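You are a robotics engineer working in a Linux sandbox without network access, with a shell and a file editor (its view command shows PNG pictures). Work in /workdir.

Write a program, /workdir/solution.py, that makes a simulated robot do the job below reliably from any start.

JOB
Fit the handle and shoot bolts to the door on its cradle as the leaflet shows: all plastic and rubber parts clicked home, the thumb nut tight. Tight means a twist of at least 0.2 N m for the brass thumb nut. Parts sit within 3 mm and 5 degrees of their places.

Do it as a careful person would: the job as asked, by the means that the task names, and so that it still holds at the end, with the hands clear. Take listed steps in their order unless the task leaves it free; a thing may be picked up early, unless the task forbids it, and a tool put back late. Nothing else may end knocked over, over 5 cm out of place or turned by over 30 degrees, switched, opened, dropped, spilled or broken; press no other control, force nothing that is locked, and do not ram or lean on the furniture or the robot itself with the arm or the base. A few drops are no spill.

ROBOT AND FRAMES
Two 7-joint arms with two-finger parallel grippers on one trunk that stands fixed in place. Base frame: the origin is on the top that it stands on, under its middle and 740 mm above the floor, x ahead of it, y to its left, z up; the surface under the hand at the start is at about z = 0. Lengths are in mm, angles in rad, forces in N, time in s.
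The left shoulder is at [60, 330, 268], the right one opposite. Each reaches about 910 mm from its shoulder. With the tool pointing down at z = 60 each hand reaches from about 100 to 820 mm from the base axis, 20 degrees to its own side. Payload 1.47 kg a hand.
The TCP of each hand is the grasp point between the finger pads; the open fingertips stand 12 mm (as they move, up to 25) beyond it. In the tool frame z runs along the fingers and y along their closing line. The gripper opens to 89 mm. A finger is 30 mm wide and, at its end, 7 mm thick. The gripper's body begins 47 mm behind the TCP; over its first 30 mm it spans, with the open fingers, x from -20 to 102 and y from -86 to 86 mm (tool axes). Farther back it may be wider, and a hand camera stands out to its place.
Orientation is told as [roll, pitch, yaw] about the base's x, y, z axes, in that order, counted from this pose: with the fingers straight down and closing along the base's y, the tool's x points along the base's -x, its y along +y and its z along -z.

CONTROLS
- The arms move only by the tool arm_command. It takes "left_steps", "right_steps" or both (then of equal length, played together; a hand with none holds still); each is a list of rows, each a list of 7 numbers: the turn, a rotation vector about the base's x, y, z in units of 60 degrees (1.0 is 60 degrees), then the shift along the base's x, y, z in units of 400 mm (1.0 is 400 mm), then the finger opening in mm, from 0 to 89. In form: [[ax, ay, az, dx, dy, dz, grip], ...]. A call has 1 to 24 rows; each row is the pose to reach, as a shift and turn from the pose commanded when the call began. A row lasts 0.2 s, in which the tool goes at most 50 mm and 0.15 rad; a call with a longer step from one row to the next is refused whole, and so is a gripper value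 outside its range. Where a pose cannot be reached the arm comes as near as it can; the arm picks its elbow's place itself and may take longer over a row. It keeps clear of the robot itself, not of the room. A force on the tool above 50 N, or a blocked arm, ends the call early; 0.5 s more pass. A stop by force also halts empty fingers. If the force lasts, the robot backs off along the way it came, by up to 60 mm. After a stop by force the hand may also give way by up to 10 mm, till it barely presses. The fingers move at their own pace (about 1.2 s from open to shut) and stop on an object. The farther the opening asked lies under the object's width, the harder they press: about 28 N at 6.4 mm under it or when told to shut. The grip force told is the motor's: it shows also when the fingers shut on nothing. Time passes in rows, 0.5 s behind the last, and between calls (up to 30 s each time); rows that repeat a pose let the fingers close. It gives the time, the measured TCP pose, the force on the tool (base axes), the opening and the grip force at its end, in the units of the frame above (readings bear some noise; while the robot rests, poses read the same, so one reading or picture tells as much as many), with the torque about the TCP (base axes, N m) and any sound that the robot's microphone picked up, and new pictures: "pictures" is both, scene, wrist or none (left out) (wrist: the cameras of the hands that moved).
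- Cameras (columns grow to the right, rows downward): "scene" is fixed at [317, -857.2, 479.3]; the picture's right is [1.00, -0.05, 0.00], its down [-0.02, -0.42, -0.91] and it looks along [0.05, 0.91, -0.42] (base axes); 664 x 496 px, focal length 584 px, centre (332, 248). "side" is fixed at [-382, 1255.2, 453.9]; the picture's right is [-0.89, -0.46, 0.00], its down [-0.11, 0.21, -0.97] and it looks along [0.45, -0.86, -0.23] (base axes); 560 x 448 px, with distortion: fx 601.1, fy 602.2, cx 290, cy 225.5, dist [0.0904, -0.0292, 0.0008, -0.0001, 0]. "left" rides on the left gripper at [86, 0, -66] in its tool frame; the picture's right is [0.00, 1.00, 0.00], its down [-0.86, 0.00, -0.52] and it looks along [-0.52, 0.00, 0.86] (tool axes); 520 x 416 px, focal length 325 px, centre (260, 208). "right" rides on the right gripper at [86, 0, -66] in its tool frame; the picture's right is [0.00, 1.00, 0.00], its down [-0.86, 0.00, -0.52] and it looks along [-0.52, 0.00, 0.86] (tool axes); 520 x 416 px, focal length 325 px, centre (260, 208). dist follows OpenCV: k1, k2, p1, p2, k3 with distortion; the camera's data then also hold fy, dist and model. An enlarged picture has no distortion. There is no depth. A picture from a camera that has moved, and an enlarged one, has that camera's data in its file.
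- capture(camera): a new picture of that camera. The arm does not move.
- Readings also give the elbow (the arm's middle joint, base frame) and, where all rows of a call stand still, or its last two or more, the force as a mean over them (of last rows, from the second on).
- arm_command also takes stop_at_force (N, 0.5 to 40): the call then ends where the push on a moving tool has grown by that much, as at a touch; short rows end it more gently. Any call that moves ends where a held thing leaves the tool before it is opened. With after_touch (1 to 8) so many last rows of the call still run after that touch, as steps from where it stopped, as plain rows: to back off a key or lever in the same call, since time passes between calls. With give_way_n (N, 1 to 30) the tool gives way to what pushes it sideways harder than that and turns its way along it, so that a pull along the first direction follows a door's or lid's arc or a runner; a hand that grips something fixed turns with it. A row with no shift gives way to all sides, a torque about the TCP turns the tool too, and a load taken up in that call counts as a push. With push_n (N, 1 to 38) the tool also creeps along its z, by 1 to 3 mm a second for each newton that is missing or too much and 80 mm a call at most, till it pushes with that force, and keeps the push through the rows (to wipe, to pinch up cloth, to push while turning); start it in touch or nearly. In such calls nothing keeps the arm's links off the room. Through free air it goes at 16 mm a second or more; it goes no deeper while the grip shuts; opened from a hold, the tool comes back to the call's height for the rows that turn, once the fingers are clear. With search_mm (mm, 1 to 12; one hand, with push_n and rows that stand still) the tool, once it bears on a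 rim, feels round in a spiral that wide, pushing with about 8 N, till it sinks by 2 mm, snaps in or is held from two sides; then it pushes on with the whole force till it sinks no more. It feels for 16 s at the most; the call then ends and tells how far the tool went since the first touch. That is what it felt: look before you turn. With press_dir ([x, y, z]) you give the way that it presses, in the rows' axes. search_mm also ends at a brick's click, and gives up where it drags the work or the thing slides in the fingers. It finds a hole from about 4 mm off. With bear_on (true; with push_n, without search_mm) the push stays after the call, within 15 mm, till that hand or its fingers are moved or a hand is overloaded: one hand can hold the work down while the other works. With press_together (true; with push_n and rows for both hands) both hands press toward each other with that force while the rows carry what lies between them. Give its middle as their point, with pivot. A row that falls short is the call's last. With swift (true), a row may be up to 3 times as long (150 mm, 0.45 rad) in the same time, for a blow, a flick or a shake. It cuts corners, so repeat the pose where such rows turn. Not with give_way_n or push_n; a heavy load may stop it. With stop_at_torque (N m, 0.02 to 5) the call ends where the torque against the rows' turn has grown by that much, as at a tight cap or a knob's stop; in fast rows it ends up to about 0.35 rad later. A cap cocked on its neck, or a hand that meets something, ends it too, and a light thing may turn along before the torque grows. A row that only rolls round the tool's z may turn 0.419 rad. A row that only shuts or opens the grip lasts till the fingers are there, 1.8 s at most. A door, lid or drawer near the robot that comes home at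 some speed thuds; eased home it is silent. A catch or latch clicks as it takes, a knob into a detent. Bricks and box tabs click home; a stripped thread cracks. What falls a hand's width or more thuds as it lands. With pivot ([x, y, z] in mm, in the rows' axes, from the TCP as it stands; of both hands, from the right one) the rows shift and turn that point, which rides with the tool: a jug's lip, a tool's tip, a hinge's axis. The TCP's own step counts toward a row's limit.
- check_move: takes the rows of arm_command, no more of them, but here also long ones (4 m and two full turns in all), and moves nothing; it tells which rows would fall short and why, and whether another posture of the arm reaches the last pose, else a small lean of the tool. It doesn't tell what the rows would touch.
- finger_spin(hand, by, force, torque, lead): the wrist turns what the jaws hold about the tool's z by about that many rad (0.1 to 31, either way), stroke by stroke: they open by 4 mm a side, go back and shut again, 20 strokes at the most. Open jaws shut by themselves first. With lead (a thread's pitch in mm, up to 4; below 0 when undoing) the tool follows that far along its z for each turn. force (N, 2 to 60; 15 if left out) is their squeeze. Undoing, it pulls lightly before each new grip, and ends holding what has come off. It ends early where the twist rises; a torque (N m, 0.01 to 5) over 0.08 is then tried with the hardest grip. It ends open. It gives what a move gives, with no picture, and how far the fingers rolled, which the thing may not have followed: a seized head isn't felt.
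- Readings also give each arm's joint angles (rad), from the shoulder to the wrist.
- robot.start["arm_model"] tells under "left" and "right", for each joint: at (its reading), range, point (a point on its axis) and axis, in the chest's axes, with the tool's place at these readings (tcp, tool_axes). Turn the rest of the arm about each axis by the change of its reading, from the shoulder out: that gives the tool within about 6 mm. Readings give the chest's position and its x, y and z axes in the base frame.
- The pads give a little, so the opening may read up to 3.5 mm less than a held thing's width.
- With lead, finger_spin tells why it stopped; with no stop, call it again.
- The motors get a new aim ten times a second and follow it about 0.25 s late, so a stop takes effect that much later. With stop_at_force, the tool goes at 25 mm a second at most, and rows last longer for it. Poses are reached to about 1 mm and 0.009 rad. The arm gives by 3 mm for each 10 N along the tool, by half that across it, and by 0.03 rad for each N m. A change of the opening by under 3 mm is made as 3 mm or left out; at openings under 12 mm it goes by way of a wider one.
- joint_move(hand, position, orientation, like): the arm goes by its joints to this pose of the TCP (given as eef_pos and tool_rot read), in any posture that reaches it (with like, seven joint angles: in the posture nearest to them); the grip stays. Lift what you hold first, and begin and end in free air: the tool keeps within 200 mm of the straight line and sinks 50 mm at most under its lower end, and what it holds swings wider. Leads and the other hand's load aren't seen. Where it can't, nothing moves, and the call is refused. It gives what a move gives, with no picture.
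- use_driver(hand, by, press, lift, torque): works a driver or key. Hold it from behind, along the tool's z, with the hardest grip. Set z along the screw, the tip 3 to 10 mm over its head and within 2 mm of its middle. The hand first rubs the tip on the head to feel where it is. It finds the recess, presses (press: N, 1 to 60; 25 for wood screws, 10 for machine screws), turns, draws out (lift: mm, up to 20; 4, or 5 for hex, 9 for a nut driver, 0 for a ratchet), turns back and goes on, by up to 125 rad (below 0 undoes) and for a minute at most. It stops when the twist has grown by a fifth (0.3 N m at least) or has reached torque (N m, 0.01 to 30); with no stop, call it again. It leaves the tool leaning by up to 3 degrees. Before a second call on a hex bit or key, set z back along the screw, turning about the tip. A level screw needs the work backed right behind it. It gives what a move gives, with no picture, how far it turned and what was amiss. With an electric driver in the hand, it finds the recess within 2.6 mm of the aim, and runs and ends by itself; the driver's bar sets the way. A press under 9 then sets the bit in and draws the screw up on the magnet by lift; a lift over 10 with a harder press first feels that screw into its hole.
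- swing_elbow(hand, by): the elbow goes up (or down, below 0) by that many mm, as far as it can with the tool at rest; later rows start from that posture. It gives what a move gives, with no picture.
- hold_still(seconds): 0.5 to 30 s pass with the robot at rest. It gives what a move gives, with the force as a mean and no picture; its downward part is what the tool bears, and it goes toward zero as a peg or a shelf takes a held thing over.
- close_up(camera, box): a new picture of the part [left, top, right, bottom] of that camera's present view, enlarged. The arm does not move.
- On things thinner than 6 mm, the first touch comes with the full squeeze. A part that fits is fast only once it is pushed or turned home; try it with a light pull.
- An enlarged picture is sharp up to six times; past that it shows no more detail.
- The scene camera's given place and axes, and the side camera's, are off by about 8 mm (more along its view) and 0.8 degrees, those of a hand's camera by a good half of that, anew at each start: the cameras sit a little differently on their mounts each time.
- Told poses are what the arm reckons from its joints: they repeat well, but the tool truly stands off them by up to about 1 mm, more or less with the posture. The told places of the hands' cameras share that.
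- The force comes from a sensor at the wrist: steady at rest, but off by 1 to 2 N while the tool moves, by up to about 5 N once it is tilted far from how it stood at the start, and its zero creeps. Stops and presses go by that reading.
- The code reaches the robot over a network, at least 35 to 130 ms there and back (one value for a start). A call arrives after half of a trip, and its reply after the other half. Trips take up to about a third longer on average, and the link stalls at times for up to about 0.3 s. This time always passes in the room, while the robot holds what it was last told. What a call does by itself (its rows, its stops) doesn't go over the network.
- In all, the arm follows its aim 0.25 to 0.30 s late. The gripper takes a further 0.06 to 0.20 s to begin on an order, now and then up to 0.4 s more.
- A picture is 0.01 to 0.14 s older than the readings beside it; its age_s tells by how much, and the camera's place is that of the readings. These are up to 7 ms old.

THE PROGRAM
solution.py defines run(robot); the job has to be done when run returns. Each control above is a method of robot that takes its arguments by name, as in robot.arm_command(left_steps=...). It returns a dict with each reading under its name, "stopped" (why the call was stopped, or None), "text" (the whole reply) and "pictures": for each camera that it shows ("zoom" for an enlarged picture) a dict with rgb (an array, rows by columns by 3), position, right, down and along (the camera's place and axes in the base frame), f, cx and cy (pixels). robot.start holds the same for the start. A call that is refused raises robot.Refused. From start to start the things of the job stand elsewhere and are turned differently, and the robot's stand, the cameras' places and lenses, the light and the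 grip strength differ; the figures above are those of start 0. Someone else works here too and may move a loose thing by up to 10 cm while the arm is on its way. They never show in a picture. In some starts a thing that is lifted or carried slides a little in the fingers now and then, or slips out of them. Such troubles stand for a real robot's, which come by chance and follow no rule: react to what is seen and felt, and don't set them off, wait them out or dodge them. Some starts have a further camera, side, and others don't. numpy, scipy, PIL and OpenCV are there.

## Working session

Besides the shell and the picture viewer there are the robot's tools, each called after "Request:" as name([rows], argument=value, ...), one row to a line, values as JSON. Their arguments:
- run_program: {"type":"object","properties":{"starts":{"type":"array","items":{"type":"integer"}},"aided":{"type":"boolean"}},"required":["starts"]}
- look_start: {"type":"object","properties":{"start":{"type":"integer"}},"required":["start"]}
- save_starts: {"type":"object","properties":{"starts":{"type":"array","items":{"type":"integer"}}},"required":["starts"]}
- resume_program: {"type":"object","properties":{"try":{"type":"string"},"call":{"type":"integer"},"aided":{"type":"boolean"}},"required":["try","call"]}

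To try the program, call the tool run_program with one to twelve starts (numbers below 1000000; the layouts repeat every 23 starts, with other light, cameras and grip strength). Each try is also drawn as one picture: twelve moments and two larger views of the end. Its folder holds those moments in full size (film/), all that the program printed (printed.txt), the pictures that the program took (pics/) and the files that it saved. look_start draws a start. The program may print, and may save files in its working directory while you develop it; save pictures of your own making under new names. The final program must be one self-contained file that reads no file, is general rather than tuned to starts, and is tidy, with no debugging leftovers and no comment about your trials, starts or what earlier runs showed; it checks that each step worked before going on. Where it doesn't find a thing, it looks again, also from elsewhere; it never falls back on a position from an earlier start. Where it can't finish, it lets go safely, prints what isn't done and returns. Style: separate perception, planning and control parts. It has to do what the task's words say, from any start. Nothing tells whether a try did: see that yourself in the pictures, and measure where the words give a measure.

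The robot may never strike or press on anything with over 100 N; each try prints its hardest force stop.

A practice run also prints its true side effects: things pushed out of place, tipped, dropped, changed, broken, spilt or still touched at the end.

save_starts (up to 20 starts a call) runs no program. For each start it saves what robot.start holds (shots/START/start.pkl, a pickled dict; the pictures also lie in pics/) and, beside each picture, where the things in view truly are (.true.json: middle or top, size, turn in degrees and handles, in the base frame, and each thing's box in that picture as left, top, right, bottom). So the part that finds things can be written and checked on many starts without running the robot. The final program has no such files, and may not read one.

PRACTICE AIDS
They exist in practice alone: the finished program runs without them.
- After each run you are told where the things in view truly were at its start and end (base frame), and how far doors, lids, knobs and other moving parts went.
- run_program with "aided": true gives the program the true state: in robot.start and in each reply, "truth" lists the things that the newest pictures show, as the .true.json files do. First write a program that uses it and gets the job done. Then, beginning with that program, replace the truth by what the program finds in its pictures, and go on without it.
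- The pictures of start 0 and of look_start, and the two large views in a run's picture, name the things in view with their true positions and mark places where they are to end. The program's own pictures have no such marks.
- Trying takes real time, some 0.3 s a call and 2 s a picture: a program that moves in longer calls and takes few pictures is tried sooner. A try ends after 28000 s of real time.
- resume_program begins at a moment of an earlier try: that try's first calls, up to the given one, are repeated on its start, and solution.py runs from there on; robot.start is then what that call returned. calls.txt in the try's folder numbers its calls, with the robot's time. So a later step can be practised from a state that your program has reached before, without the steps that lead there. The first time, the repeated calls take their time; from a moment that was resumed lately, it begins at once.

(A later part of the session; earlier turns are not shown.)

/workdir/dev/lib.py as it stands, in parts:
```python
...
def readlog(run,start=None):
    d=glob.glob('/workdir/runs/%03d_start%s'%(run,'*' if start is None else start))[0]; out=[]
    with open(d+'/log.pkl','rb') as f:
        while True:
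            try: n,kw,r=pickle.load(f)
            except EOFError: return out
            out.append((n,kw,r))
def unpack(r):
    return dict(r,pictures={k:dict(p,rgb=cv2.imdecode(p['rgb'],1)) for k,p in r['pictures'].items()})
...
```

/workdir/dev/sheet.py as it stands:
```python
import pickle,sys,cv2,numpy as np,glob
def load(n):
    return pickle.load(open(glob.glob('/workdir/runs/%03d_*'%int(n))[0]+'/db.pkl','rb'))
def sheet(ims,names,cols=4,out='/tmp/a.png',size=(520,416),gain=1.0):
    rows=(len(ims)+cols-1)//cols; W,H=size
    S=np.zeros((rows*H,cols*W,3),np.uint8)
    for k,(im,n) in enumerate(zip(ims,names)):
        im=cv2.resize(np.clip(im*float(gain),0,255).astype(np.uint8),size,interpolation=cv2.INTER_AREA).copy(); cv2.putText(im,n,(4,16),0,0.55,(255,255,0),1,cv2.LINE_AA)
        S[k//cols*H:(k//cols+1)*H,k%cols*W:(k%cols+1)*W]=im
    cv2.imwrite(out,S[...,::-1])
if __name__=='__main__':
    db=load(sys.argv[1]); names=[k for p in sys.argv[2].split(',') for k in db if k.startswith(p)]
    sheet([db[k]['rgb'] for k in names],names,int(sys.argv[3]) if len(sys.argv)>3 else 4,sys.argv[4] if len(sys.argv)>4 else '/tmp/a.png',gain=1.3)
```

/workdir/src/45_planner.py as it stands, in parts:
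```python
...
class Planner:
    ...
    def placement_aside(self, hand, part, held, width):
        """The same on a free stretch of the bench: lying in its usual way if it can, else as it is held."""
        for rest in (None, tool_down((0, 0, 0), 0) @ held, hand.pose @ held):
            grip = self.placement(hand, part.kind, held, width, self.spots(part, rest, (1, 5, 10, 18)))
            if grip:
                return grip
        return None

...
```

```bash
cd /workdir
python dev/v.py 21 0 0 2000 0 | cut -c1-200 | grep -v "^  < journey (.\.[0-9]* G" | head -90
```

```text
34   mount [ 0.36  0.41 -0.15] [-1.52 -4.84  6.6 ] [445.4 111.2 0.0 y0.9 t0.0] spread 3.93
50   mount [0.41 0.18 0.29] [-0.18 -3.65  7.92] [444.4 110.1 0.0 y0.4 t0.0] spread 0.69
50   < calibrate [444.4 110.1 0.0 y0.4 t0.0] 2.6s
73   mount [ 0.19 -0.12  0.28] [  2.42   1.41 -10.15] [444.8 108.9 0.0 y0.2 t0.0] spread 5.58
90   mount [0.4  0.01 0.13] [  1.59   2.74 -11.43] [444.9 109.2 0.0 y0.4 t0.0] spread 0.55
90   < calibrate [444.9 109.2 0.0 y0.4 t0.0] 2.8s
96 done: look at the bench
  < placement Grip(l [254.3 124.9 98.9 y179.5 t179.7] w8/17 room50.9 hold[-0.2, -5.0, 60.9]) 0.0s
149 done: put the handle into its nest
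192 done: lay the door on the cradle
#157 t230.8 arm_c {'press_dir': [0, 0, -1], 'push_n': 37, 'give_way_n': 2} l 262.8,123.7,91.2 -0.007,0.002,-1.576 F-1.0,2.3,36.4 g12.0/2  {'heard': 'snap'}
233 done: click the bush home
255 done: put the crank on the spindle
#191 t296.1 arm_c {'press_dir': [0, 0, -1], 'push_n': 8, 'search_mm': 3} l 238.5,190.4,95.5 -0.005,0.005,1.571 F0.6,1.0,0.6 g12.0/27 STOP 3 (left hand): it sank and bears again, or is held from two si
307 done: put a shoot bolt on its pin
  < placement Grip(l [280.1 64.6 100.7 y89.6 t179.0] w12/21 room5.0 hold[60.0, -0.7, 2.9]) 0.0s
  < placement Grip(l [279.6 62.3 99.1 y89.5 t179.1] w12/21 room3.3 hold[62.3, 0.3, -0.7]) 0.0s
  < placement Grip(l [280.2 62.7 101.2 y89.5 t179.0] w12/21 room5.3 hold[61.9, 0.8, 1.3]) 0.0s
  < placement Grip(l [279.5 63.0 104.2 y89.5 t178.6] w12/21 room8.3 hold[61.8, -0.2, -0.5]) 0.0s
454 done: put a shoot bolt on its pin
#315 t489.1 arm_c {'press_dir': [0, 0, -1], 'push_n': 8, 'search_mm': 3} r 234.4,124.6,105.0 -0.005,-0.176,2.873 F0.0,-0.3,2.0 g14.0/28 STOP 3 (right hand): it sank and bears again, or is held from tw
#327 t510.6 arm_c {'press_dir': [0, 0, -1], 'push_n': 37, 'give_way_n': 2} l 234.8,126.1,109.0 0.004,0.026,2.354 F-0.8,2.5,34.3 g0.0/22  {'heard': 'snap'}
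513 done: click a clip home
#344 t535.1 arm_c {'press_dir': [0, 0, -1], 'push_n': 8, 'search_mm': 3} l 290.1,124.4,103.5 0.002,-0.014,2.878 F-0.4,-0.1,0.8 g13.6/28 STOP 3 (left hand): it sank and bears again, or is held from two
#352 t546.0 arm_c {'press_dir': [0, 0, -1], 'push_n': 37, 'give_way_n': 2} l 284.4,125.4,108.7 0.005,0.002,3.133 F-0.9,1.2,34.3 g0.0/22  {'heard': 'snap'}
548 done: click a clip home
  < journey (14.33 Grip(r [221.1 -319.0 30.1 y23.7 t155.4] w38/54 room2.1 hold[-0.0, 0.7, 14.9]) Grip(r [532.0 -377.5 31.1 y90.0 t155.0] w38/47 room3.2 hold[-0.0, 0.7, 14.9] -> [532.0 -373.1 8.0 y-0.0
#378 t585.6 arm_c {'stop_at_force': 5} r 534.1,-394.2,69.1 0.027,1.138,-1.544 F0.2,-0.4,0.0 g54.4/0 STOP 5 (right hand): the arm was blocked {'the right wrist leant on something, up to 23 N': '', 'sto
586 == recover right
587 the fingers met something on their way to the bolt guide
  < journey (12.97 Grip(r [532.1 -388.4 34.3 y-89.5 t134.2] w38/54 room6.9 hold[-0.0, -9.2, -1.4]) Grip(r [278.9 27.8 88.9 y89.7 t135.0] w38/47 room3.1 hold[0.0, -9.2, -1.4] -> [279.0 54.5 72.7 y-0.3 
#394 t611.9 arm_c {'stop_at_force': 3} r 279.6,28.6,91.0 0.0,0.771,-1.571 F0.1,0.1,-0.1 g38.0/27 STOP 8 (right hand): F {'stops so far': 1}
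#404 t642.8 arm_c {'press_dir': [0, 0, -1], 'push_n': 37, 'give_way_n': 2} r 281.3,56.1,108.1 0.009,-0.002,-0.523 F-2.0,-2.4,36.0 g0.0/22  {'heard': 'snap', 'stops so far': 1}
645 done: click a bolt guide home
  < journey (11.09 Grip(r [378.9 -287.8 27.6 y80.7 t115.3] w38/54 room3.7 hold[0.0, 10.0, -0.5]) Grip(r [278.8 5.0 94.7 y89.7 t155.0] w38/47 room3.4 hold[0.0, 10.0, -0.5] -> [278.7 -15.5 72.7 y-0.3 t0
#421 t669.4 arm_c {'stop_at_force': 3} r 280.7,3.4,93.7 0.007,-0.421,-1.576 F0.3,0.1,1.1 g38.0/28 STOP 8 (right hand): F {'stops so far': 1}
#428 t679.8 arm_c {'press_dir': [0, 0, -1], 'push_n': 37, 'give_way_n': 2} r 281.5,-17.0,107.9 0.01,0.005,-1.307 F-2.5,-4.6,39.7 g0.0/23  {'heard': 'snap', 'stops so far': 1}
682 done: click a bolt guide home
  < journey (19.51 Grip(r [421.9 -322.8 26.8 y47.5 t179.8] w38/54 room1.9 hold[-0.0, -5.0, 6.4]) Grip(r [436.0 -355.5 27.8 y90.0 t180.0] w38/47 room3.0 hold[-0.0, -5.0, 6.4] -> [436.0 -349.1 8.0 y-0.0
#442 t700.9 arm_c {'stop_at_force': 3} r 437.1,-355.5,27.7 0.0,-0.01,-1.569 F0.0,0.4,0.4 g38.0/28 STOP 6 (right hand): F {'stops so far': 1}
  < journey (14.52 Grip(r [436.3 -374.5 25.1 y90.1 t115.3] w38/54 room1.4 hold[0.0, 7.7, 3.9]) Grip(r [212.0 -211.4 44.4 y90.0 t155.0] w38/47 room2.4 hold[-0.0, 7.7, 3.9] -> [212.0 -229.5 18.1 y0.0 t0
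#451 t710.5 arm_c {'stop_at_force': 5} r 443.8,-375.8,65.8 0.07,1.115,-1.494 F-0.1,0.0,0.4 g54.4/0 STOP 7 (right hand): the arm was blocked (hand on something outside) {'the right wrist leant on somet
710 == recover right
711 the fingers met something on their way to the bolt guide
  < journey (20.11 Grip(r [436.5 -374.9 25.4 y91.2 t114.3] w38/54 room1.7 hold[0.0, 7.7, 3.9]) Grip(r [212.0 -211.4 44.4 y90.0 t155.0] w38/47 room2.4 hold[-0.0, 7.7, 3.9] -> [212.0 -229.5 18.1 y0.0 t0
#460 t727.1 arm_c {'stop_at_force': 5} r 443.1,-376.9,69.5 0.07,1.127,-1.496 F-0.4,0.2,0.4 g54.4/0 STOP 6 (right hand): the arm was blocked (hand on something outside) {'the right wrist leant on somet
727 == recover right
728 the fingers met something on their way to the bolt guide
  < journey (26.68 Grip(l [80.2 -98.3 28.5 y-97.8 t169.9] w38/54 room1.8 hold[-0.0, 2.9, -0.2]) Grip(l [448.0 -5.2 29.5 y-90.0 t170.0] w38/47 room2.8 hold[0.0, 2.9, -0.2] -> [448.0 -1.1 8.0 y180.0 t90
#482 t763.7 arm_c {'stop_at_force': 3} l 447.7,-6.6,28.4 -0.003,-0.208,1.571 F0.3,-0.3,0.6 g38.0/28 STOP 6 (left hand): F {'hardest press of base, trunk or arm so far': '55 N', 'stops so far': 3}
  < journey (21.40 Grip(l [447.7 -8.1 26.7 y-90.0 t179.6] w38/54 room1.7 hold[0.0, 5.0, 6.4]) Grip(l [448.0 -0.5 27.8 y90.0 t180.0] w38/47 room3.0 hold[0.0, 5.0, 6.4] -> [448.0 -6.9 8.0 y-0.0 t90.0]))
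  < placement Grip(l [448.4 1.6 29.0 y90.1 t176.3] w38/47 room3.4 hold[0.3, 3.7, 10.1]) 0.0s
#497 t784.5 arm_c {'stop_at_force': 3} l 448.3,0.5,27.1 -0.005,0.061,-1.573 F0.2,-0.6,0.1 g38.0/27 STOP 6 (left hand): F {'hardest press of base, trunk or arm so far': '55 N', 'stops so far': 3}
  < journey (17.85 Grip(l [447.7 19.4 26.7 y-90.4 t114.2] w38/54 room3.1 hold[-0.0, 9.5, 3.1]) Grip(l [272.0 -141.4 43.6 y-90.0 t155.0] w38/47 room1.6 hold[-0.0, 9.5, 3.1] -> [272.0 -121.5 18.1 y-180.
#516 t813.8 arm_c {'stop_at_force': 3} l 273.4,-140.8,45.6 0.002,-0.426,1.567 F0.5,-0.4,-0.5 g38.0/28 STOP 7 (left hand): F {'hardest press of base, trunk or arm so far': '55 N', 'stops so far': 3}
#550 t875.3 arm_c {'press_dir': [0, 0, -1], 'push_n': 37, 'give_way_n': 2} l 241.7,194.0,107.6 0.009,-0.003,-1.314 F-4.2,2.2,38.5 g0.0/22  {'heard': 'snap', 'hardest press of base, trunk or arm so far
878 done: click a bolt guide home
  < journey (21.32 Grip(r [435.8 -354.5 27.3 y-89.5 t178.5] w38/54 room2.1 hold[-0.0, 4.0, 6.4]) Grip(r [439.0 -350.2 28.8 y30.0 t180.0] w38/47 room4.0 hold[-0.0, 4.0, 6.4] -> [433.5 -353.4 8.0 y-60.0
#569 t907.0 arm_c {'stop_at_force': 3} r 440.1,-350.3,27.8 0.002,0.007,-2.616 F0.1,-0.1,0.5 g38.0/28 STOP 6 (right hand): F {'hardest press of base, trunk or arm so far': '55 N', 'stops so far': 3}
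  < journey (17.18 Grip(r [458.2 -339.6 24.7 y-149.8 t114.3] w38/54 room1.1 hold[0.0, 7.7, 3.9]) Grip(r [212.0 -211.4 44.4 y90.0 t155.0] w38/47 room2.4 hold[-0.0, 7.7, 3.9] -> [212.0 -229.5 18.1 y0.0 
#584 t936.4 arm_c {'stop_at_force': 3} r 212.2,-211.8,46.2 0.0,-0.405,-1.573 F-0.8,0.0,1.2 g38.0/27 STOP 7 (right hand): F {'hardest press of base, trunk or arm so far': '55 N', 'stops so far': 3}
#586 t954.6 arm_c {'stop_at_force': 3} r 211.1,-215.0,46.2 0.007,-0.403,-1.583 F0.4,0.0,1.3 g38.0/27 STOP 2 (right hand): F {'hardest press of base, trunk or arm so far': '55 N', 'stops so far': 3}
#588 t972.8 arm_c {'stop_at_force': 3} r 205.5,-215.5,42.4 0.0,-0.398,-1.573 F0.0,0.3,0.7 g38.0/27 STOP 1 (right hand): F {'hardest press of base, trunk or arm so far': '55 N', 'stops so far': 3}
#605 t998.5 arm_c {'stop_at_force': 3} r 246.3,265.2,107.6 0.009,-0.347,3.124 F1.6,0.3,0.2 g14.0/28 STOP 8 (right hand): F {'hardest press of base, trunk or arm so far': '55 N', 'stops so far': 3}
#606 t1007.2 arm_c {'press_dir': [0, 0, -1], 'push_n': 8, 'search_mm': 3} r 246.9,267.1,102.3 0.042,-0.361,3.133 F0.4,-1.1,1.6 g14.0/28 STOP 3 (right hand): it sank and bears again, or is held from tw
#625 t1034.0 arm_c {'stop_at_force': 3} l 241.0,265.9,108.5 0.007,-0.187,3.133 F-0.4,-0.2,0.6 g14.0/28 STOP 8 (left hand): F {'hardest press of base, trunk or arm so far': '55 N', 'stops so far': 3}
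#626 t1038.4 arm_c {'press_dir': [0, 0, -1], 'push_n': 8, 'search_mm': 3} l 239.4,265.4,102.4 0.003,-0.181,3.135 F-0.2,0.1,1.0 g14.0/28 STOP 3 (left hand): it sank and bears again, or is held from two
#627 t1039.4 arm_c {'stop_at_force': 3} l 239.6,265.4,102.4 0.003,-0.181,3.135 F0.0,0.1,0.4 g14.0/28 STOP 1 (left hand): F {'hardest press of base, trunk or arm so far': '55 N', 'stops so far': 3}
#641 t1055.4 arm_c {'stop_at_force': 3} l 242.0,265.0,107.9 0.011,-0.185,3.117 F-0.4,-0.6,0.7 g14.0/28 STOP 9 (left hand): F {'hardest press of base, trunk or arm so far': '55 N', 'stops so far': 3}
#642 t1067.0 arm_c {'press_dir': [0, 0, -1], 'push_n': 8, 'search_mm': 3} l 239.1,264.2,104.5 0.005,-0.171,-3.135 F0.6,0.2,-0.4 g14.0/28 STOP 3 (left hand): it sank and bears again, or is held from tw
#643 t1068.1 arm_c {'stop_at_force': 3} l 239.1,264.2,101.9 0.005,-0.173,-3.135 F0.4,-0.5,0.1 g14.0/28 STOP 1 (left hand): F {'hardest press of base, trunk or arm so far': '55 N', 'stops so far': 3}
#652 t1078.5 arm_c {'stop_at_force': 3} l 239.5,264.3,104.5 0.003,-0.19,3.136 F0.7,0.0,-1.2 g14.0/28 STOP 4 (left hand): F {'hardest press of base, trunk or arm so far': '55 N', 'stops so far': 3}
1082   < pick False 0.1s
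#660 t1089.8 arm_c {'press_dir': [0, 0, -1], 'push_n': 2, 'give_way_n': 2} l 253.5,262.2,108.7 -0.002,-0.126,2.876 F0.2,-0.1,0.5 g0.0/22 STOP 3 (left hand): the force on the tool passed its limit at 9
1091   < press False 0.1s
1091 done: click a bolt guide home
  < journey (inf None None) 1.3s
1093 == make_room washer@[385.3 -125.6 13.7 y0.0 t0.1] (B[259.4 124.6 82.0 y-0.3 t0.0])
  < placement Grip(l [271.4 123.5 107.5 y-0.3 t178.9] w22/27 room7.9 hold[1.2, 12.5, -1.1]) 0.0s
#680 t1117.3 arm_c {'stop_at_force': 3} l 271.2,123.8,122.1 -0.002,0.012,3.136 F0.8,-0.7,-0.5 g22.0/28 STOP 8 (left hand): F {'hardest press of base, trunk or arm so far': '55 N'}
#681 t1125.7 arm_c {'press_dir': [0, 0, -1], 'push_n': 8, 'search_mm': 3} l 269.7,126.4,106.0 0.019,0.023,3.105 F1.4,-2.9,-0.7 g22.0/28 STOP 3 (left hand): it sank and bears again, or is held from two
1129 done: put the washer on
#697 t1146.8 arm_c {'stop_at_force': 3} l 260.4,125.6,118.6 0.007,-0.005,2.871 F0.0,-1.0,0.0 g24.4/28 STOP 9 (left hand): F {'hardest press of base, trunk or arm so far': '55 N'}
#708 t1311.0 finge {'by': 31, 'force': 20, 'torque': 0.27, 'lead': 1} l 260.9,125.4,114.2 0.002,0.003,0.508 F0.6,-0.1,0.0 g37.6/0 the twist at the wrist rose to the torque asked for {'hardest press of
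1315   < try_twist 0.27 0.0s
1316 the thumb nut resists 0.27 N m, 0.1 mm above its seat
1316 done: tighten the thumb nut
  < journey (10.27 Grip(r [603.8 -253.4 25.5 y57.0 t115.0] w16/32 room1.4 hold[0.0, 6.8, 3.2]) Grip(r [256.7 -166.6 44.6 y150.0 t155.0] w16/25 room1.7 hold[-0.0, 6.8, 3.2] -> [272.0 -175.5 18.1 y60.0 
#735 t1348.4 arm_c {'stop_at_force': 3} r 254.8,-165.9,47.0 -0.002,-0.433,-0.517 F-0.2,0.9,0.4 g15.2/28 STOP 7 (right hand): F {'hardest press of base, trunk or arm so far': '55 N'}
#737 t1366.5 arm_c {'stop_at_force': 3} r 253.4,-166.3,45.1 0.0,-0.436,-0.55 F0.3,0.9,0.6 g15.2/28 STOP 1 (right hand): F {'hardest press of base, trunk or arm so far': '55 N'}
```

```bash
cd /workdir && python dev/v.py 21 4 0 2000 0 | cut -c1-220 | head -60
```

```text
36   mount [ 0.75  0.01 -0.06] [-2.13 -0.46  8.74] [442.1 -356.2 0.0 y1.6 t0.0] spread 0.89
36   < calibrate [442.1 -356.2 0.0 y1.6 t0.0] 1.2s
#58 joint_move REFUSED it found no way there; nothing moved
91   mount [-0.12  0.32 -0.  ] [ 4.37 -1.18 -2.27] [441.8 -357.8 0.0 y1.8 t0.0] spread 0.28
91   < calibrate [441.8 -357.8 0.0 y1.8 t0.0] 1.5s
91 done: look at the bench
  < journey (3.17 Grip(r [291.1 -512.6 39.5 y-90.0 t179.7] w25/41 room1.9 hold[-0.0, -8.0, 2.0]) Grip(r [217.9 -848.3 28.6 y-75.0 t180.0] w25/34 room3.0 hold[0.0, -8.0, 2.0] -> [220.0 -856.0 1.0 y-165.0 t0.0])) 1.5s
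  < journey (1.37 Grip(r [474.3 -59.6 79.2 y-11.0 t170.0] w8/24 room51.8 hold[-0.0, -1.0, 54.1]) Grip(r [262.6 -374.6 91.6 y0.1 t170.0] w8/17 room43.6 hold[-0.0, -1.0, 54.1] -> [259.3 -374.6 12.5 y-89.9 t0.0])) 0.5s
180 done: put the handle into its nest
230 done: lay the door on the cradle
  < journey (1.79 Grip(r [529.8 -761.4 31.6 y-165.0 t170.0] w26/42 room4.2 hold[0.0, -8.6, 1.4]) Grip(r [257.2 -371.1 87.1 y-59.9 t170.0] w26/35 room1.7 hold[0.0, -8.6, 1.4] -> [259.3 -374.6 60.5 y-149.9 t0.0])) 0.6s
#172 t282.3 arm_c {'press_dir': [0, 0, -1], 'push_n': 37, 'give_way_n': 2} r 261.2,-374.6,90.6 -0.002,0.005,1.832 F-3.1,1.5,36.8 g20.0/4  {'heard': 'snap'}
#173 t283.2 arm_c {'press_dir': [0, 0, -1], 'push_n': 2, 'give_way_n': 2} r 259.8,-374.0,91.7 0.004,0.003,1.833 F-0.4,-0.2,0.5 g15.1/0 STOP 3 (right hand): the held thing left the tool
284 done: click the bush home
  < journey (7.69 Grip(r [129.2 -213.7 35.0 y104.7 t154.7] w18/34 room6.2 hold[1.4, 0.0, 11.8]) Grip(r [268.7 -374.6 101.5 y0.1 t155.0] w18/27 room8.4 hold[1.4, -0.0, 11.8] -> [259.3 -374.6 66.5 y-179.9 t0.0])) 0.5s
300 == recover right
301 the fingers did not shut on the crank as they should
#185 joint_move REFUSED it found no way there; nothing moved
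313   < inspect False 3.0s
  < journey (2.46 Grip(r [140.5 -138.3 33.3 y98.8 t169.7] w18/34 room5.7 hold[0.3, -0.0, 8.0]) Grip(r [263.4 -374.6 99.8 y0.1 t170.0] w18/27 room7.1 hold[0.3, 0.0, 8.0] -> [259.3 -374.6 66.5 y-179.9 t0.0])) 0.2s
338 done: put the crank on the spindle
  < journey (4.24 Grip(r [276.0 -30.4 42.7 y-173.6 t161.8] w12/28 room7.2 hold[53.5, -0.0, 1.5]) Grip(r [238.8 -313.3 100.1 y-90.0 t162.0] w12/21 room1.5 hold[53.5, -0.0, 1.5] -> [238.8 -374.7 74.2 y90.0 t0.0])) 0.2s
#224 joint_move REFUSED it found no way there; nothing moved
  < journey (inf None None) 0.1s
382 == make_room shoot bolt@[203.7 -413.2 53.2 y90.0 t4.5] (B[238.8 -374.7 70.2 y90.0 t0.0])
  < journey (inf None None) 0.1s
393 == make_room shoot bolt@[210.4 -241.1 59.5 y-90.0 t17.0] (B[238.8 -374.7 70.2 y90.0 t0.0])
393   < shove None 0.0s
393   < shove False 0.1s
393 no way was found to take the shoot bolt
  < journey (4.24 Grip(r [281.3 -76.2 42.8 y-173.6 t161.9] w12/28 room7.4 hold[53.5, -0.0, 1.5]) Grip(r [238.8 -313.3 100.1 y-90.0 t162.0] w12/21 room1.5 hold[53.5, -0.0, 1.5] -> [238.8 -374.7 74.2 y90.0 t0.0])) 0.1s
#265 joint_move REFUSED it found no way there; nothing moved
  < placement Grip(r [239.1 -314.9 99.0 y-90.1 t161.3] w12/21 room0.4 hold[51.6, -0.3, 0.6]) 0.0s
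#290 t444.2 arm_c {'press_dir': [0, 0, -1], 'push_n': 8, 'search_mm': 3} r 238.2,-313.2,101.0 -0.026,0.326,1.565 F0.2,-0.5,0.1 g11.9/28 STOP 3 (right hand): it sank and bears again, or is held from two sides {'the right 
#292 t453.6 arm_c {'press_dir': [0, 0, -1], 'push_n': 8, 'search_mm': 3} r 241.3,-312.1,99.9 -0.016,0.328,1.559 F-0.4,-1.4,1.0 g11.9/28 STOP 3 (right hand): it sank and bears again, or is held from two sides {'the right 
  < journey (inf None None) 0.1s
463 == make_room shoot bolt@[204.3 -414.8 54.1 y90.2 t2.9] (B[238.8 -374.7 70.2 y90.0 t0.0])
474   < inspect False 3.0s
481   < inspect False 2.6s
  < journey (inf None None) 0.1s
509 == make_room shoot bolt@[350.2 -284.0 -0.0 y-90.0 t0.0] (B[238.8 -374.7 70.2 y90.0 t0.0])
516   < inspect False 2.4s
  < journey (inf None None) 0.1s
541 == make_room shoot bolt@[346.2 -298.5 21.0 y-90.0 t0.0] (B[238.8 -374.7 70.2 y90.0 t0.0])
  < journey (inf None None) 0.1s
548 == make_room shoot bolt@[340.5 -508.0 -13.2 y92.0 t20.2] (B[238.8 -374.7 70.2 y90.0 t0.0])
  < journey (inf None None) 0.1s
557   < shove None 0.0s
557   < shove False 0.1s
557   < shove None 0.0s
557   < shove False 0.1s
557 no way was found to take the shoot bolt
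  < journey (inf None None) 0.1s
557 == make_room shoot bolt@[346.0 -376.9 -1.4 y90.0 t9.9] (B[238.8 -374.7 70.2 y90.0 t0.0])
557   < shove None 0.0s
557   < shove False 0.1s
557 no way was found to take the shoot bolt
  < journey (inf None None) 0.1s
567 == make_room shoot bolt@[347.2 -376.5 -2.4 y86.6 t20.6] (B[238.8 -374.7 70.2 y90.0 t0.0])
567   < shove None 0.0s
```

```bash
cd /workdir && python dev/v.py 21 0 984 1095 2 | cut -c1-250 | sed -e "s/{'hardest.*//" -e "s/'stop_at_force'/saf/" -e "s/'press_dir': \[0, 0, -1\], //" | head -90
```

```text
#596 t985.5 joint  r 213.1,-230.8,99.4 0.007,-0.316,3.098 F0.0,-0.2,0.1 g47.2/0  
#597 t986.9 arm_c  r 212.8,-230.8,99.3 0.007,-0.316,3.098 F0.0,-0.3,0.4 g30.0/0  
  > fit Fit([205.6 -232.1 15.3 y177.7 t0.6] s0.72 n150) f182 share (0.94) misfit 1.0
#599 t989.9 arm_c {saf: 5} r 211.9,-232.5,44.5 0.009,-0.326,3.098 F0.2,-0.4,0.0 g30.0/0  
#600 t991.3 arm_c  r 212.0,-232.3,44.6 0.017,-0.327,3.094 F0.0,-0.2,0.3 g14.0/28  
#601 t992.1 arm_c  r 212.5,-232.0,74.8 0.017,-0.327,3.094 F0.2,-0.2,0.2 g14.0/27  
#602 t995.0 joint  r 247.1,264.9,134.8 0.002,-0.316,3.136 F0.3,-0.1,0.3 g14.0/28  
  > pose_in_hand Fit([241.1 264.9 104.9 y179.9 t1.9] s0.75 n93) f183 share (1.00) misfit 1.3
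  > fit Fit([273.8 125.2 52.1 y0.3 t0.0] s0.74 n109) f184
  seat shift [-2.05  0.27  0.  ]
#604 t996.2 arm_c  r 245.0,265.6,134.5 0.01,-0.342,3.135 F-0.3,0.0,0.6 g14.0/28  
#605 t998.5 arm_c {saf: 3} r 246.3,265.2,107.6 0.009,-0.347,3.124 F1.6,0.3,0.2 g14.0/28 STOP 8 (right hand): F 
#606 t1007.2 arm_c {'push_n': 8, 'search_mm': 3} r 246.9,267.1,102.3 0.042,-0.361,3.133 F0.4,-1.1,1.6 g14.0/28 STOP 3 (right hand): it sank and bears again, or is held from two sides {'the right tool went since the first touc
#607 t1008.0 arm_c {saf: 3} r 246.9,267.1,102.3 0.04,-0.361,3.133 F0.0,-1.0,2.4 g14.0/28  
#608 t1009.2 arm_c  r 247.0,267.1,102.1 0.04,-0.361,3.133 F-0.3,-1.1,2.4 g23.2/0  
#609 t1010.2 arm_c  r 247.2,266.7,155.9 0.04,-0.359,3.133 F-0.3,-0.2,-0.3 g23.2/0  
  > best_fit Fit([237.2 265.7 70.3 y179.2 t0.3] s0.69 n180) f185 share (1.00) misfit 1.3
  > fit Fit([275.2 125.1 51.9 y-0.1 t0.0] s0.62 n73) f186
  seat shift [0.32 0.47 0.  ]
  < journey (2.91 Grip(l [239.5 265.7 102.6 y-0.8 t169.7] w14/30 room1.5 hold[2.3, -0.0, 7.0]) Grip(l [242.3 264.7 105.0 y-0.3 t170.0] w14/23 room4.5 hold[2.3, 0.0, 7.0] -> [240.2 264.8 72.7 y179.7 t0.0])) 0.7s
#611 t1012.6 joint  r 557.9,-88.9,251.5 0.115,-0.201,1.969 F0.3,-0.4,0.6 g23.2/0  
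#612 t1015.0 joint  r 505.2,-468.9,308.3 0.091,-0.07,0.908 F0.2,-0.1,0.3 g23.2/0  
#613 t1017.5 joint  r 209.9,-660.3,329.7 0.0,0.0,-0.26 F0.1,0.1,0.1 g23.2/0  
#614 t1020.0 joint  l 314.7,439.5,248.1 -0.049,-0.073,-1.844 F0.6,-0.3,-0.1 g0.0/22  
#615 t1021.6 joint  l 239.2,265.6,157.2 -0.003,-0.18,3.126 F0.0,-0.5,-0.4 g0.0/22  
#616 t1023.0 arm_c  l 239.3,265.7,157.6 0.0,-0.18,3.126 F-0.3,-0.5,-0.2 g30.0/0  
  > fit Fit([237.1 265.3 70.3 y-179.4 t0.7] s0.74 n182) f187 share (1.00) misfit 1.0
#618 t1026.1 arm_c {saf: 5} l 239.5,264.8,102.6 0.0,-0.181,-3.131 F0.2,-0.7,-0.8 g30.0/0  
#619 t1027.5 arm_c  l 239.5,265.0,102.6 -0.002,-0.181,-3.131 F0.3,1.1,-0.3 g14.0/28  
#620 t1029.0 arm_c {saf: 3} l 239.6,265.2,110.2 -0.01,-0.19,-3.13 F-0.2,-0.3,-0.7 g14.0/28  
#621 t1029.8 arm_c  l 239.9,265.1,140.1 -0.01,-0.19,-3.13 F0.1,-0.4,-0.6 g14.0/28  
#622 t1030.6 joint  l 242.4,264.9,137.6 0.0,-0.173,3.135 F0.1,-0.7,-0.7 g14.0/28  
  > pose_in_hand Fit([240.3 264.5 105.3 y179.8 t0.7] s0.55 n112) f188 share (1.00) misfit 0.6
  > fit Fit([273.7 125.3 52.0 y0.1 t0.0] s0.69 n95) f189
  seat shift [-1.69  0.53  0.  ]
#624 t1031.8 arm_c  l 240.7,265.2,137.0 0.007,-0.185,3.133 F0.3,-0.8,-0.4 g14.0/29  
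#625 t1034.0 arm_c {saf: 3} l 241.0,265.9,108.5 0.007,-0.187,3.133 F-0.4,-0.2,0.6 g14.0/28 STOP 8 (left hand): F 
#626 t1038.4 arm_c {'push_n': 8, 'search_mm': 3} l 239.4,265.4,102.4 0.003,-0.181,3.135 F-0.2,0.1,1.0 g14.0/28 STOP 3 (left hand): it sank and bears again, or is held from two sides {'the left tool went since the first touch'
#627 t1039.4 arm_c {saf: 3} l 239.6,265.4,102.4 0.003,-0.181,3.135 F0.0,0.1,0.4 g14.0/28 STOP 1 (left hand): F 
#628 t1040.4 arm_c  l 239.6,265.4,102.4 0.003,-0.181,3.135 F0.1,-0.2,-0.2 g23.2/0  
#629 t1041.4 arm_c  l 239.1,265.6,157.2 0.003,-0.18,3.135 F0.3,-0.3,-0.5 g23.2/0  
  > best_fit Fit([237.9 265.2 70.3 y178.6 t0.7] s0.69 n151) f190 share (1.00) misfit 0.9
  > fit Fit([275.9 125.4 52.0 y0.0 t0.0] s0.65 n74) f191
  seat shift [0.59 0.64 0.  ]
  < journey (1.81 Grip(l [240.4 265.3 102.6 y-1.5 t169.4] w14/30 room1.5 hold[2.3, -0.0, 7.0]) Grip(l [242.3 264.7 105.0 y-0.3 t170.0] w14/23 room4.5 hold[2.3, 0.0, 7.0] -> [240.2 264.8 72.7 y179.7 t0.0])) 0.7s
#631 t1043.0 joint  l 240.5,265.5,158.1 0.004,-0.182,3.114 F0.0,-0.7,-0.2 g23.2/0  
#632 t1044.0 arm_c  l 240.5,265.6,158.0 0.004,-0.182,3.114 F0.1,-0.7,-0.2 g30.0/0  
  > fit Fit([237.7 264.5 70.3 y179.9 t0.9] s0.78 n184) f192 share (0.99) misfit 1.3
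#634 t1047.1 arm_c {saf: 5} l 240.1,264.2,102.0 0.003,-0.194,3.14 F0.3,-0.4,-0.5 g30.0/0  
#635 t1048.5 arm_c  l 240.0,264.3,102.0 0.002,-0.194,3.14 F0.1,0.3,-0.6 g14.0/28  
#636 t1050.1 arm_c {saf: 3} l 240.5,264.4,110.9 0.003,-0.194,3.14 F0.4,-0.5,-0.4 g14.0/28  
#637 t1050.9 arm_c  l 240.6,264.5,140.1 0.002,-0.194,3.14 F0.4,-0.5,-0.5 g14.0/28  
#638 t1051.8 joint  l 242.2,264.5,137.7 0.004,-0.173,3.136 F-0.2,-0.5,-0.2 g14.0/28  
  > pose_in_hand Fit([239.2 264.1 105.8 y-179.4 t0.6] s0.64 n109) f193 share (1.00) misfit 1.6
  > fit Fit([274.1 124.6 52.0 y0.2 t0.0] s0.75 n103) f194
  seat shift [-1.66 -0.3   0.  ]
#640 t1053.0 arm_c  l 241.7,265.0,137.1 0.002,-0.183,3.119 F0.3,-0.5,-0.3 g14.0/28  
#641 t1055.4 arm_c {saf: 3} l 242.0,265.0,107.9 0.011,-0.185,3.117 F-0.4,-0.6,0.7 g14.0/28 STOP 9 (left hand): F 
#642 t1067.0 arm_c {'push_n': 8, 'search_mm': 3} l 239.1,264.2,104.5 0.005,-0.171,-3.135 F0.6,0.2,-0.4 g14.0/28 STOP 3 (left hand): it sank and bears again, or is held from two sides {'the left tool went since the first touch
#643 t1068.1 arm_c {saf: 3} l 239.1,264.2,101.9 0.005,-0.173,-3.135 F0.4,-0.5,0.1 g14.0/28 STOP 1 (left hand): F 
#644 t1069.1 arm_c  l 239.1,264.2,101.8 0.005,-0.173,-3.135 F0.1,-0.7,-0.5 g23.2/0  
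#645 t1070.1 arm_c  l 239.0,264.7,157.4 0.005,-0.169,-3.134 F0.2,-0.4,-0.1 g23.2/0  
  > best_fit Fit([236.9 263.9 70.3 y179.6 t0.7] s0.71 n150) f195 share (1.00) misfit 1.8
  > fit Fit([275.3 124.1 52.0 y0.0 t0.0] s0.64 n76) f196
  seat shift [-0.01 -0.72  0.  ]
  < journey (1.74 Grip(l [239.4 263.9 102.6 y-0.5 t169.3] w14/30 room1.5 hold[2.3, -0.0, 7.0]) Grip(l [242.3 264.7 105.0 y-0.3 t170.0] w14/23 room4.5 hold[2.3, 0.0, 7.0] -> [240.2 264.8 72.7 y179.7 t0.0])) 0.7s
#647 t1071.7 joint  l 239.5,264.1,158.0 0.003,-0.185,3.137 F0.4,-0.3,-0.3 g23.2/0  
#648 t1072.7 arm_c  l 239.5,264.1,157.9 0.003,-0.185,3.137 F0.2,-0.4,-0.2 g30.0/0  
  > fit Fit([237.3 264.0 70.3 y180.0 t0.9] s0.73 n156) f197 share (1.00) misfit 0.6
#650 t1075.9 arm_c {saf: 5} l 240.1,264.3,102.2 0.003,-0.19,3.136 F-0.2,-0.6,-0.2 g30.0/0  
#651 t1077.3 arm_c  l 239.8,264.4,102.1 0.003,-0.19,3.136 F-0.1,-0.4,-0.4 g14.0/28  
#652 t1078.5 arm_c {saf: 3} l 239.5,264.3,104.5 0.003,-0.19,3.136 F0.7,0.0,-1.2 g14.0/28 STOP 4 (left hand): F 
#653 t1079.5 arm_c  l 240.4,264.2,102.3 0.004,-0.19,-3.138 F-0.1,0.0,-0.5 g14.0/28  
#654 t1080.7 arm_c  l 240.3,264.2,102.2 0.004,-0.19,-3.138 F0.4,-0.2,-0.4 g30.0/0  
#655 t1081.8 arm_c  l 240.0,263.4,158.4 0.003,-0.187,-3.136 F0.3,-0.3,0.3 g30.0/0  
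1082   < pick False 0.1s
1082 == press bolt guide@[237.9 264.1 70.5 y-179.8 t0.9] B[240.2 264.8 70.2 y-0.3 t0.0]
1082   < touch (left [252.7 260.1 106.1 y-15.0 t172.0]) 0.0s
#656 t1082.8 joint  l 253.2,260.1,160.8 -0.002,-0.138,2.878 F0.2,-0.5,-0.2 g30.0/0  
#657 t1084.0 arm_c  l 253.1,260.1,160.7 -0.002,-0.138,2.88 F0.3,-0.6,-0.3 g0.0/22  
#658 t1086.7 arm_c {saf: 5} l 252.1,260.1,112.3 -0.002,-0.14,2.88 F0.0,-0.4,-0.4 g0.0/22  
#659 t1088.9 arm_c {'push_n': 37, 'give_way_n': 2} l 254.7,260.6,108.0 0.004,-0.124,2.878 F-3.8,-2.4,36.9 g0.0/22  
#660 t1089.8 arm_c {'push_n': 2, 'give_way_n': 2} l 253.5,262.2,108.7 -0.002,-0.126,2.876 F0.2,-0.1,0.5 g0.0/22 STOP 3 (left hand): the force on the tool passed its limit at 98 N (the readings are from after the stop) {'harde
#661 t1090.8 arm_c  l 254.2,261.4,162.4 0.0,-0.124,2.877 F0.0,-0.6,-0.4 g0.0/22  
1091   < press False 0.1s
1091 done: click a bolt guide home
1091 == fit_part washer B[259.4 124.6 82.0 y-0.3 t0.0] None
1091 == inspect washer@[392.3 -121.1 20.8 y0.0 t0.0]
#662 t1093.1 joint  l 386.8,-114.5,129.9 0.0,0.25,2.095 F0.2,0.2,-0.2 g0.0/22  
  > pose_from_one Fit([385.3 -125.6 13.7 y0.0 t0.1] s0.67 n129) f198 share (1.00) misfit 10.9
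```

View /workdir/start0/pics/000_side.png

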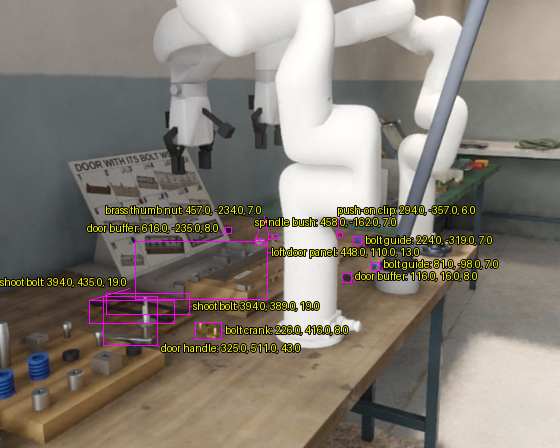

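```bash
cd /workdir && ls runs/021_start0/film | head -20; python dev/v.py 21 0 578 588 2 | cut -c1-330;  python dev/v.py 21 0 703 711 2 | cut -c1-400; cd dev; python -c "
from lib import *
import glob
fs=['/workdir/start0/pics/000_scene.png']+sorted(glob.glob('/workdir/runs/021_start0/film/*'))[4:7]
print(fs)
ims=[cv2.imread(f)[...,::-1] for f in fs]
sheet(ims,[f[-12:] for f in fs],2,'/tmp/a.png',(664,496),1.0)
"
```

```text
00_0s.png
01_41s.png
02_96s.png
03_160s.png
04_224s.png
05_356s.png
06_499s.png
07_776s.png
08_917s.png
09_1077s.png
10_1366s.png
11_1530s.png
#371 t578.2 arm_c  r 532.4,-378.3,84.5 0.004,-0.433,-1.572 F0.6,0.1,0.2 g47.2/0
  > best_fit Fit([532.3 -373.0 7.0 y-0.0 t89.9] s0.73 n286) f124 share (1.00) misfit 0.3
  < journey (7.80 Grip(r [532.3 -394.9 25.3 y89.9 t115.1] w38/54 room1.6 hold[0.0, 7.8, -0.5]) Grip(r [279.1 72.8 94.6 y89.7 t155.0] w38/47 room2.0 hold[0.0, 7.8, -0.5] -> [279.0 54.5 72.7 y-0.3 t0.0])) 0.6s
#373 t579.8 arm_c  r 532.2,-378.5,114.7 0.004,-0.433,-1.572 F0.1,0.1,0.2 g47.2/0
#374 t582.2 joint  r 531.4,-394.9,109.9 -0.002,1.129,-1.572 F-0.1,-0.2,0.2 g47.2/0
#375 t583.0 arm_c  r 532.9,-394.9,81.0 0.004,1.138,-1.567 F0.2,0.1,0.3 g47.2/0
#376 t584.0 arm_c  r 532.7,-394.8,80.6 0.0,1.138,-1.571 F0.0,0.0,0.3 g54.4/0
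  > fit Fit([532.6 -370.9 7.0 y0.2 t90.0] s0.78 n208) f125 share (0.90) misfit 2.2
#378 t585.6 arm_c {'stop_at_force': 5} r 534.1,-394.2,69.1 0.027,1.138,-1.544 F0.2,-0.4,0.0 g54.4/0 STOP 5 (right hand): the arm was blocked {'the right wrist leant on something, up to 23 N': '', 'stops so far': 1}
586 == recover right
#379 t586.6 arm_c  r 534.6,-393.8,99.3 0.03,1.136,-1.539 F0.3,-0.4,0.4 g54.4/0  {'stops so far': 1}
587 the fingers met something on their way to the bolt guide
587 == inspect bolt guide@[532.3 -373.0 7.0 y-0.0 t89.9]
#444 t703.0 arm_c  r 436.0,-355.2,82.8 0.0,-0.01,-1.569 F-0.2,0.3,-0.1 g47.2/0  {'stops so far': 1}
  > best_fit Fit([436.2 -348.2 6.9 y0.2 t89.7] s0.78 n284) f143 share (0.99) misfit 1.0
  < journey (14.52 Grip(r [436.3 -374.5 25.1 y90.1 t115.3] w38/54 room1.4 hold[0.0, 7.7, 3.9]) Grip(r [212.0 -211.4 44.4 y90.0 t155.0] w38/47 room2.4 hold[-0.0, 7.7, 3.9] -> [212.0 -229.5 18.1 y0.0 t0.0])) 0.7s
#446 t704.6 arm_c  r 436.1,-355.3,112.5 0.0,-0.011,-1.567 F-0.1,-0.2,-0.1 g47.2/0  {'stops so far': 1}
#447 t706.6 joint  r 436.8,-374.4,110.3 -0.002,1.129,-1.572 F-0.6,0.3,-0.1 g47.2/0  {'stops so far': 1}
#448 t707.4 arm_c  r 435.6,-374.2,80.3 -0.002,1.133,-1.564 F0.0,0.2,0.4 g47.2/0  {'stops so far': 1}
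#449 t708.6 arm_c  r 435.5,-374.3,80.3 -0.004,1.131,-1.566 F0.3,0.2,0.3 g54.4/0  {'stops so far': 1}
  > fit Fit([436.6 -347.1 6.9 y0.0 t90.1] s0.77 n205) f144 share (0.86) misfit 1.3
#451 t710.5 arm_c {'stop_at_force': 5} r 443.8,-375.8,65.8 0.07,1.115,-1.494 F-0.1,0.0,0.4 g54.4/0 STOP 7 (right hand): the arm was blocked (hand on something outside) {'the right wrist leant on something, up to 56 N': '', 'hardest press of base, trunk or arm 
710 == recover right
['/workdir/start0/pics/000_scene.png', '/workdir/runs/021_start0/film/04_224s.png', '/workdir/runs/021_start0/film/05_356s.png', '/workdir/runs/021_start0/film/06_499s.png']
```

View /tmp/a.png

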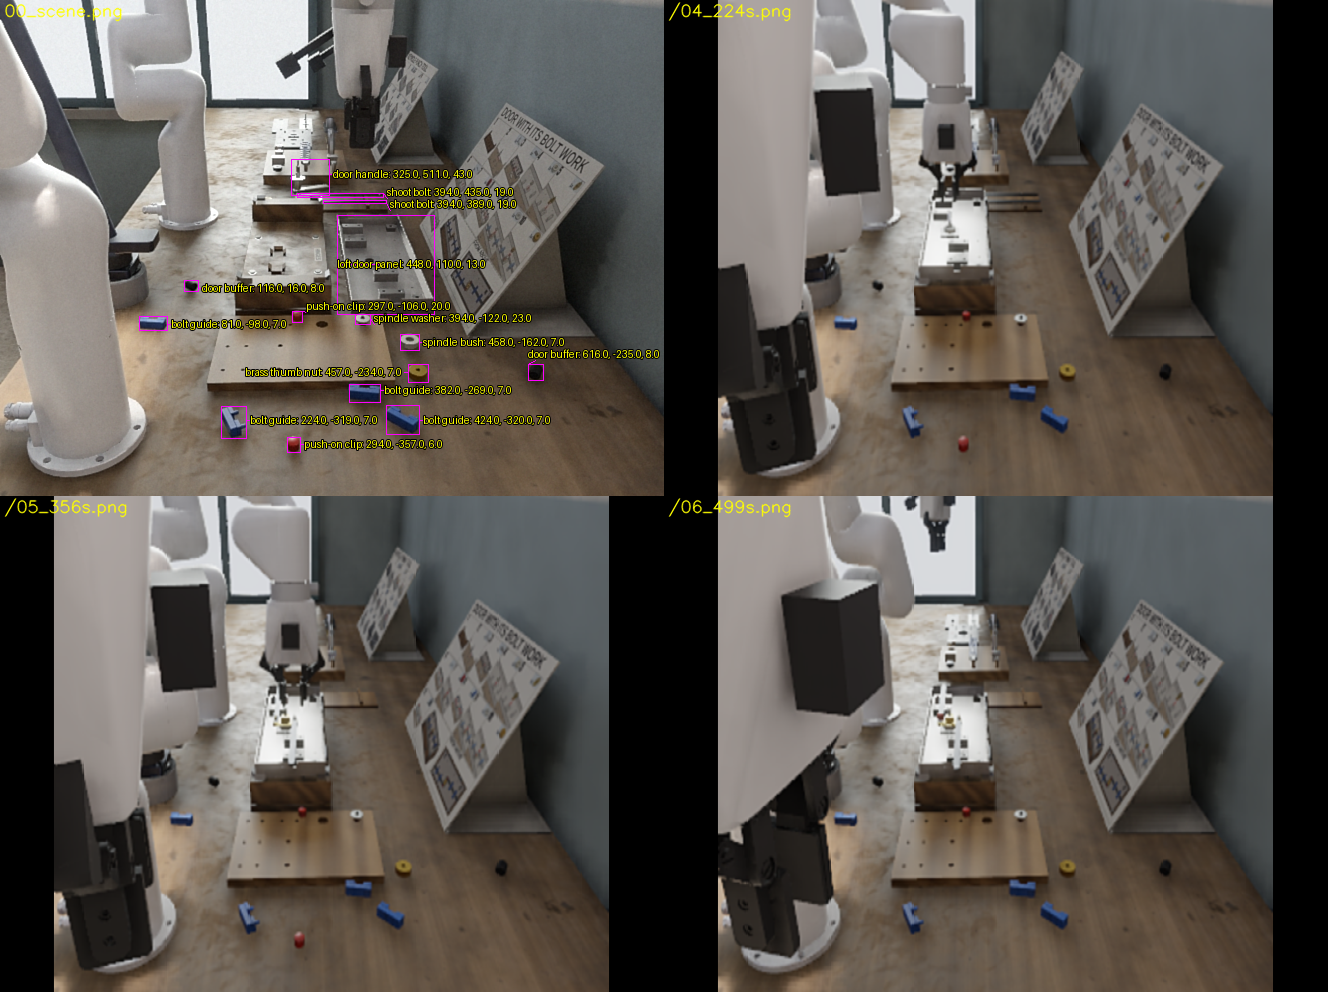

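```bash
cd /workdir/dev && sed -n 12,80p lib.py; python - <<'EOF'
from lib import *
L=readlog(21,0) if 'readlog' in globals() else None
print(len(L))
for i,(n,kw,r) in enumerate(L):
    if isinstance(r,dict) and r.get('pictures'):
        for k,p in r['pictures'].items():
            if p['position'][1]<-330 and p['position'][2]>250: print(i,k,np.round(p['position']),np.round(p['along'],2),round(p['f']))
EOF
```

```text
def tri(obs):
    A=np.zeros((3,3));b=np.zeros(3)
    for v,u in obs:
        d=v.rays(np.array(u,float))[0];M=np.eye(3)-np.outer(d,d);A+=M;b+=M@v.eye
    return np.linalg.solve(A,b)
def measure(build,dims,free,T,groups,slack,reaches=(2,1,.6,.4,.3),corr=None,others=None,perview=0,verbose=True):
    """fit dims+pose (+ per-hand camera corrections)"""
    dims=dict(dims); T0=T; hands=list(corr) if corr else []
    nv=len(groups); n=6+len(free)+6*len(hands)+(3*nv if perview else 0); off=np.zeros((nv,3))
    for reach in np.repeat(reaches,3):
        S=build(**dims); S2=[build(**{**dims,k:dims[k]+1e-4}) for k in free]
        J=[];r=[];w=[];fl=[]
        for iv,v in enumerate(groups):
            if corr and v.hand in corr: v.pose=v.told@corr[v.hand]
            Tv=shifted(T,off[iv])
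            eye=apply(inverse(Tv),v.eye); P,t=S.edges(eye)
            Pw=apply(Tv,P); tw=t@T[:3,:3].T
            ok=~S.solids.hide(P,eye,-.12)&v.covers(Pw)&~v.blockers.hide(Pw,v.eye,1)&(np.abs((tw*unit(Pw-v.eye)).sum(1))<.96)
            if others is not None: ok&=~others.hide(Pw,v.eye,-.2)
            if not ok.any(): continue
            a,o,c=find_edges(v,Pw[ok],tw[ok],reach)
            j=np.zeros((ok.sum(),n)); j[:,:6]=np.c_[np.cross(Pw[ok]-T[:3,3],a),a]
            for k,s2 in enumerate(S2):
                P2=s2.edges(eye)[0]
                if len(P2)==len(P): j[:,6+k]=(((P2-P)[ok]@T[:3,:3].T)*a).sum(1)/1e-4
            if corr and v.hand in corr:
                k=6+len(free)+6*hands.index(v.hand); R=v.pose[:3,:3]
                j[:,k:k+6]=-np.c_[np.cross(Pw[ok]-v.eye,a)@R,a@R]
            if perview: k=n-3*nv+3*iv; j[:,k:k+3]=a
            J.append(j);r.append(o);w.append(c);fl.append(np.full(len(o),max(.08,.5*v.pixel_size(T[:3,3]))))
        J=np.vstack(J);r=np.concatenate(r);c=np.concatenate(w);fl=np.concatenate(fl)
        pr=np.r_[1/np.square(slack),np.full(len(free),.3),np.tile([1e2]*3+[.01]*3,len(hands)),np.full(3*nv if perview else 0,1/(perview or 1)**2)]
        dr=np.zeros(n); dr[:6]=difference(T,T0)
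        if perview: dr[n-3*nv:]=off.ravel()
        st=np.zeros(n)
        for sh in (1,.6,.4,.3):
            sc=np.maximum(sh*reach,fl); W=c/(1+((r-J@st)/sc)**2)**2/(2*sc)**2
            st=np.linalg.solve(J.T@(W[:,None]*J)+np.diag(pr),J.T@(W*r)-pr*dr)
        T=moved(T,st[:6])
        for k,f in enumerate(free): dims[f]+=st[6+k]
        for i,h in enumerate(hands):
            k=6+len(free)+6*i; corr[h]=corr[h]@pose(turn(st[k:k+3]),st[k+3:k+6])
        if perview: off+=st[n-3*nv:].reshape(-1,3)
    res=r-J@st
    if verbose:
        print('pose',T[:3,3],np.degrees(turn_vector(T[:3,:3])),'score %.2f'%np.mean(c*np.exp(-(res/.35)**2)),'medres %.3f'%np.median(np.abs(res[c>.5])))
        print({k:round(float(dims[k]),2) for k in free})
        for h in hands: print(h,np.degrees(turn_vector(corr[h][:3,:3])),corr[h][:3,3])
        if perview: print('off',off.round(2).tolist())
    return T,dims,off
def views(db,prefix,corr=None):
    out=[]
    for k,p in db.items():
        if k.startswith(prefix) and k[len(prefix):].lstrip('_').replace('_','').lstrip('-').isdigit() or k==prefix:
            v=View(p,corr[p['hand']] if corr else None); v.hand=p['hand']; v.name=k; v.tool=pose(p['pose'][1],p['pose'][0]); v.p=p
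            b=Shape(50).box(-17,17,43,75,-50,13).box(-17,17,-75,-43,-50,13); v.blockers=b.solids.placed(v.tool); out.append(v)
    return out
def readlog(run,start=None):
    d=glob.glob('/workdir/runs/%03d_start%s'%(run,'*' if start is None else start))[0]; out=[]
    with open(d+'/log.pkl','rb') as f:
        while True:
            try: n,kw,r=pickle.load(f)
            except EOFError: return out
            out.append((n,kw,r))
def unpack(r):
    return dict(r,pictures={k:dict(p,rgb=cv2.imdecode(p['rgb'],1)) for k,p in r['pictures'].items()})
class Replay:
    class Refused(Exception): pass
    class End(BaseException): pass
841
0 scene [ 317. -857.  479.] [ 0.05  0.91 -0.42] 584
32 zoom [ 332. -356.  522.] [-0.01 -0.   -1.  ] 650
33 zoom [ 332. -357.  522.] [-0.01 -0.   -1.  ] 650
34 zoom [ 332. -357.  522.] [-0.01 -0.   -1.  ] 650
35 zoom [ 332. -357.  522.] [-0.01 -0.   -1.  ] 650
```

```bash
cd /workdir/dev && python - <<'EOF'
from lib import *
ims=[];names=[]
for run,st in((21,0),(21,4)):
    L=readlog(run,st); best=None
    for i,(n,kw,r) in enumerate(L[:140]):
        if isinstance(r,dict) and 'zoom' in (r.get('pictures') or {}):
            p=r['pictures']['zoom']
            if round(p['f'])==650 and p['position'][2]>450 and (best is None or p['position'][1]<best[0]-5): best=(p['position'][1],i)
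    i=best[1]; t=[unpack(L[i+k][2])['pictures']['zoom']['rgb'] for k in range(4)]
    ims.append(np.vstack([np.hstack(t[:2]),np.hstack(t[2:])])); names.append('%d y%.0f'%(st,best[0]))
sheet(ims,names,2,'/tmp/a.png',(780,624),1.0)
EOF
```

```text
(no output)
```

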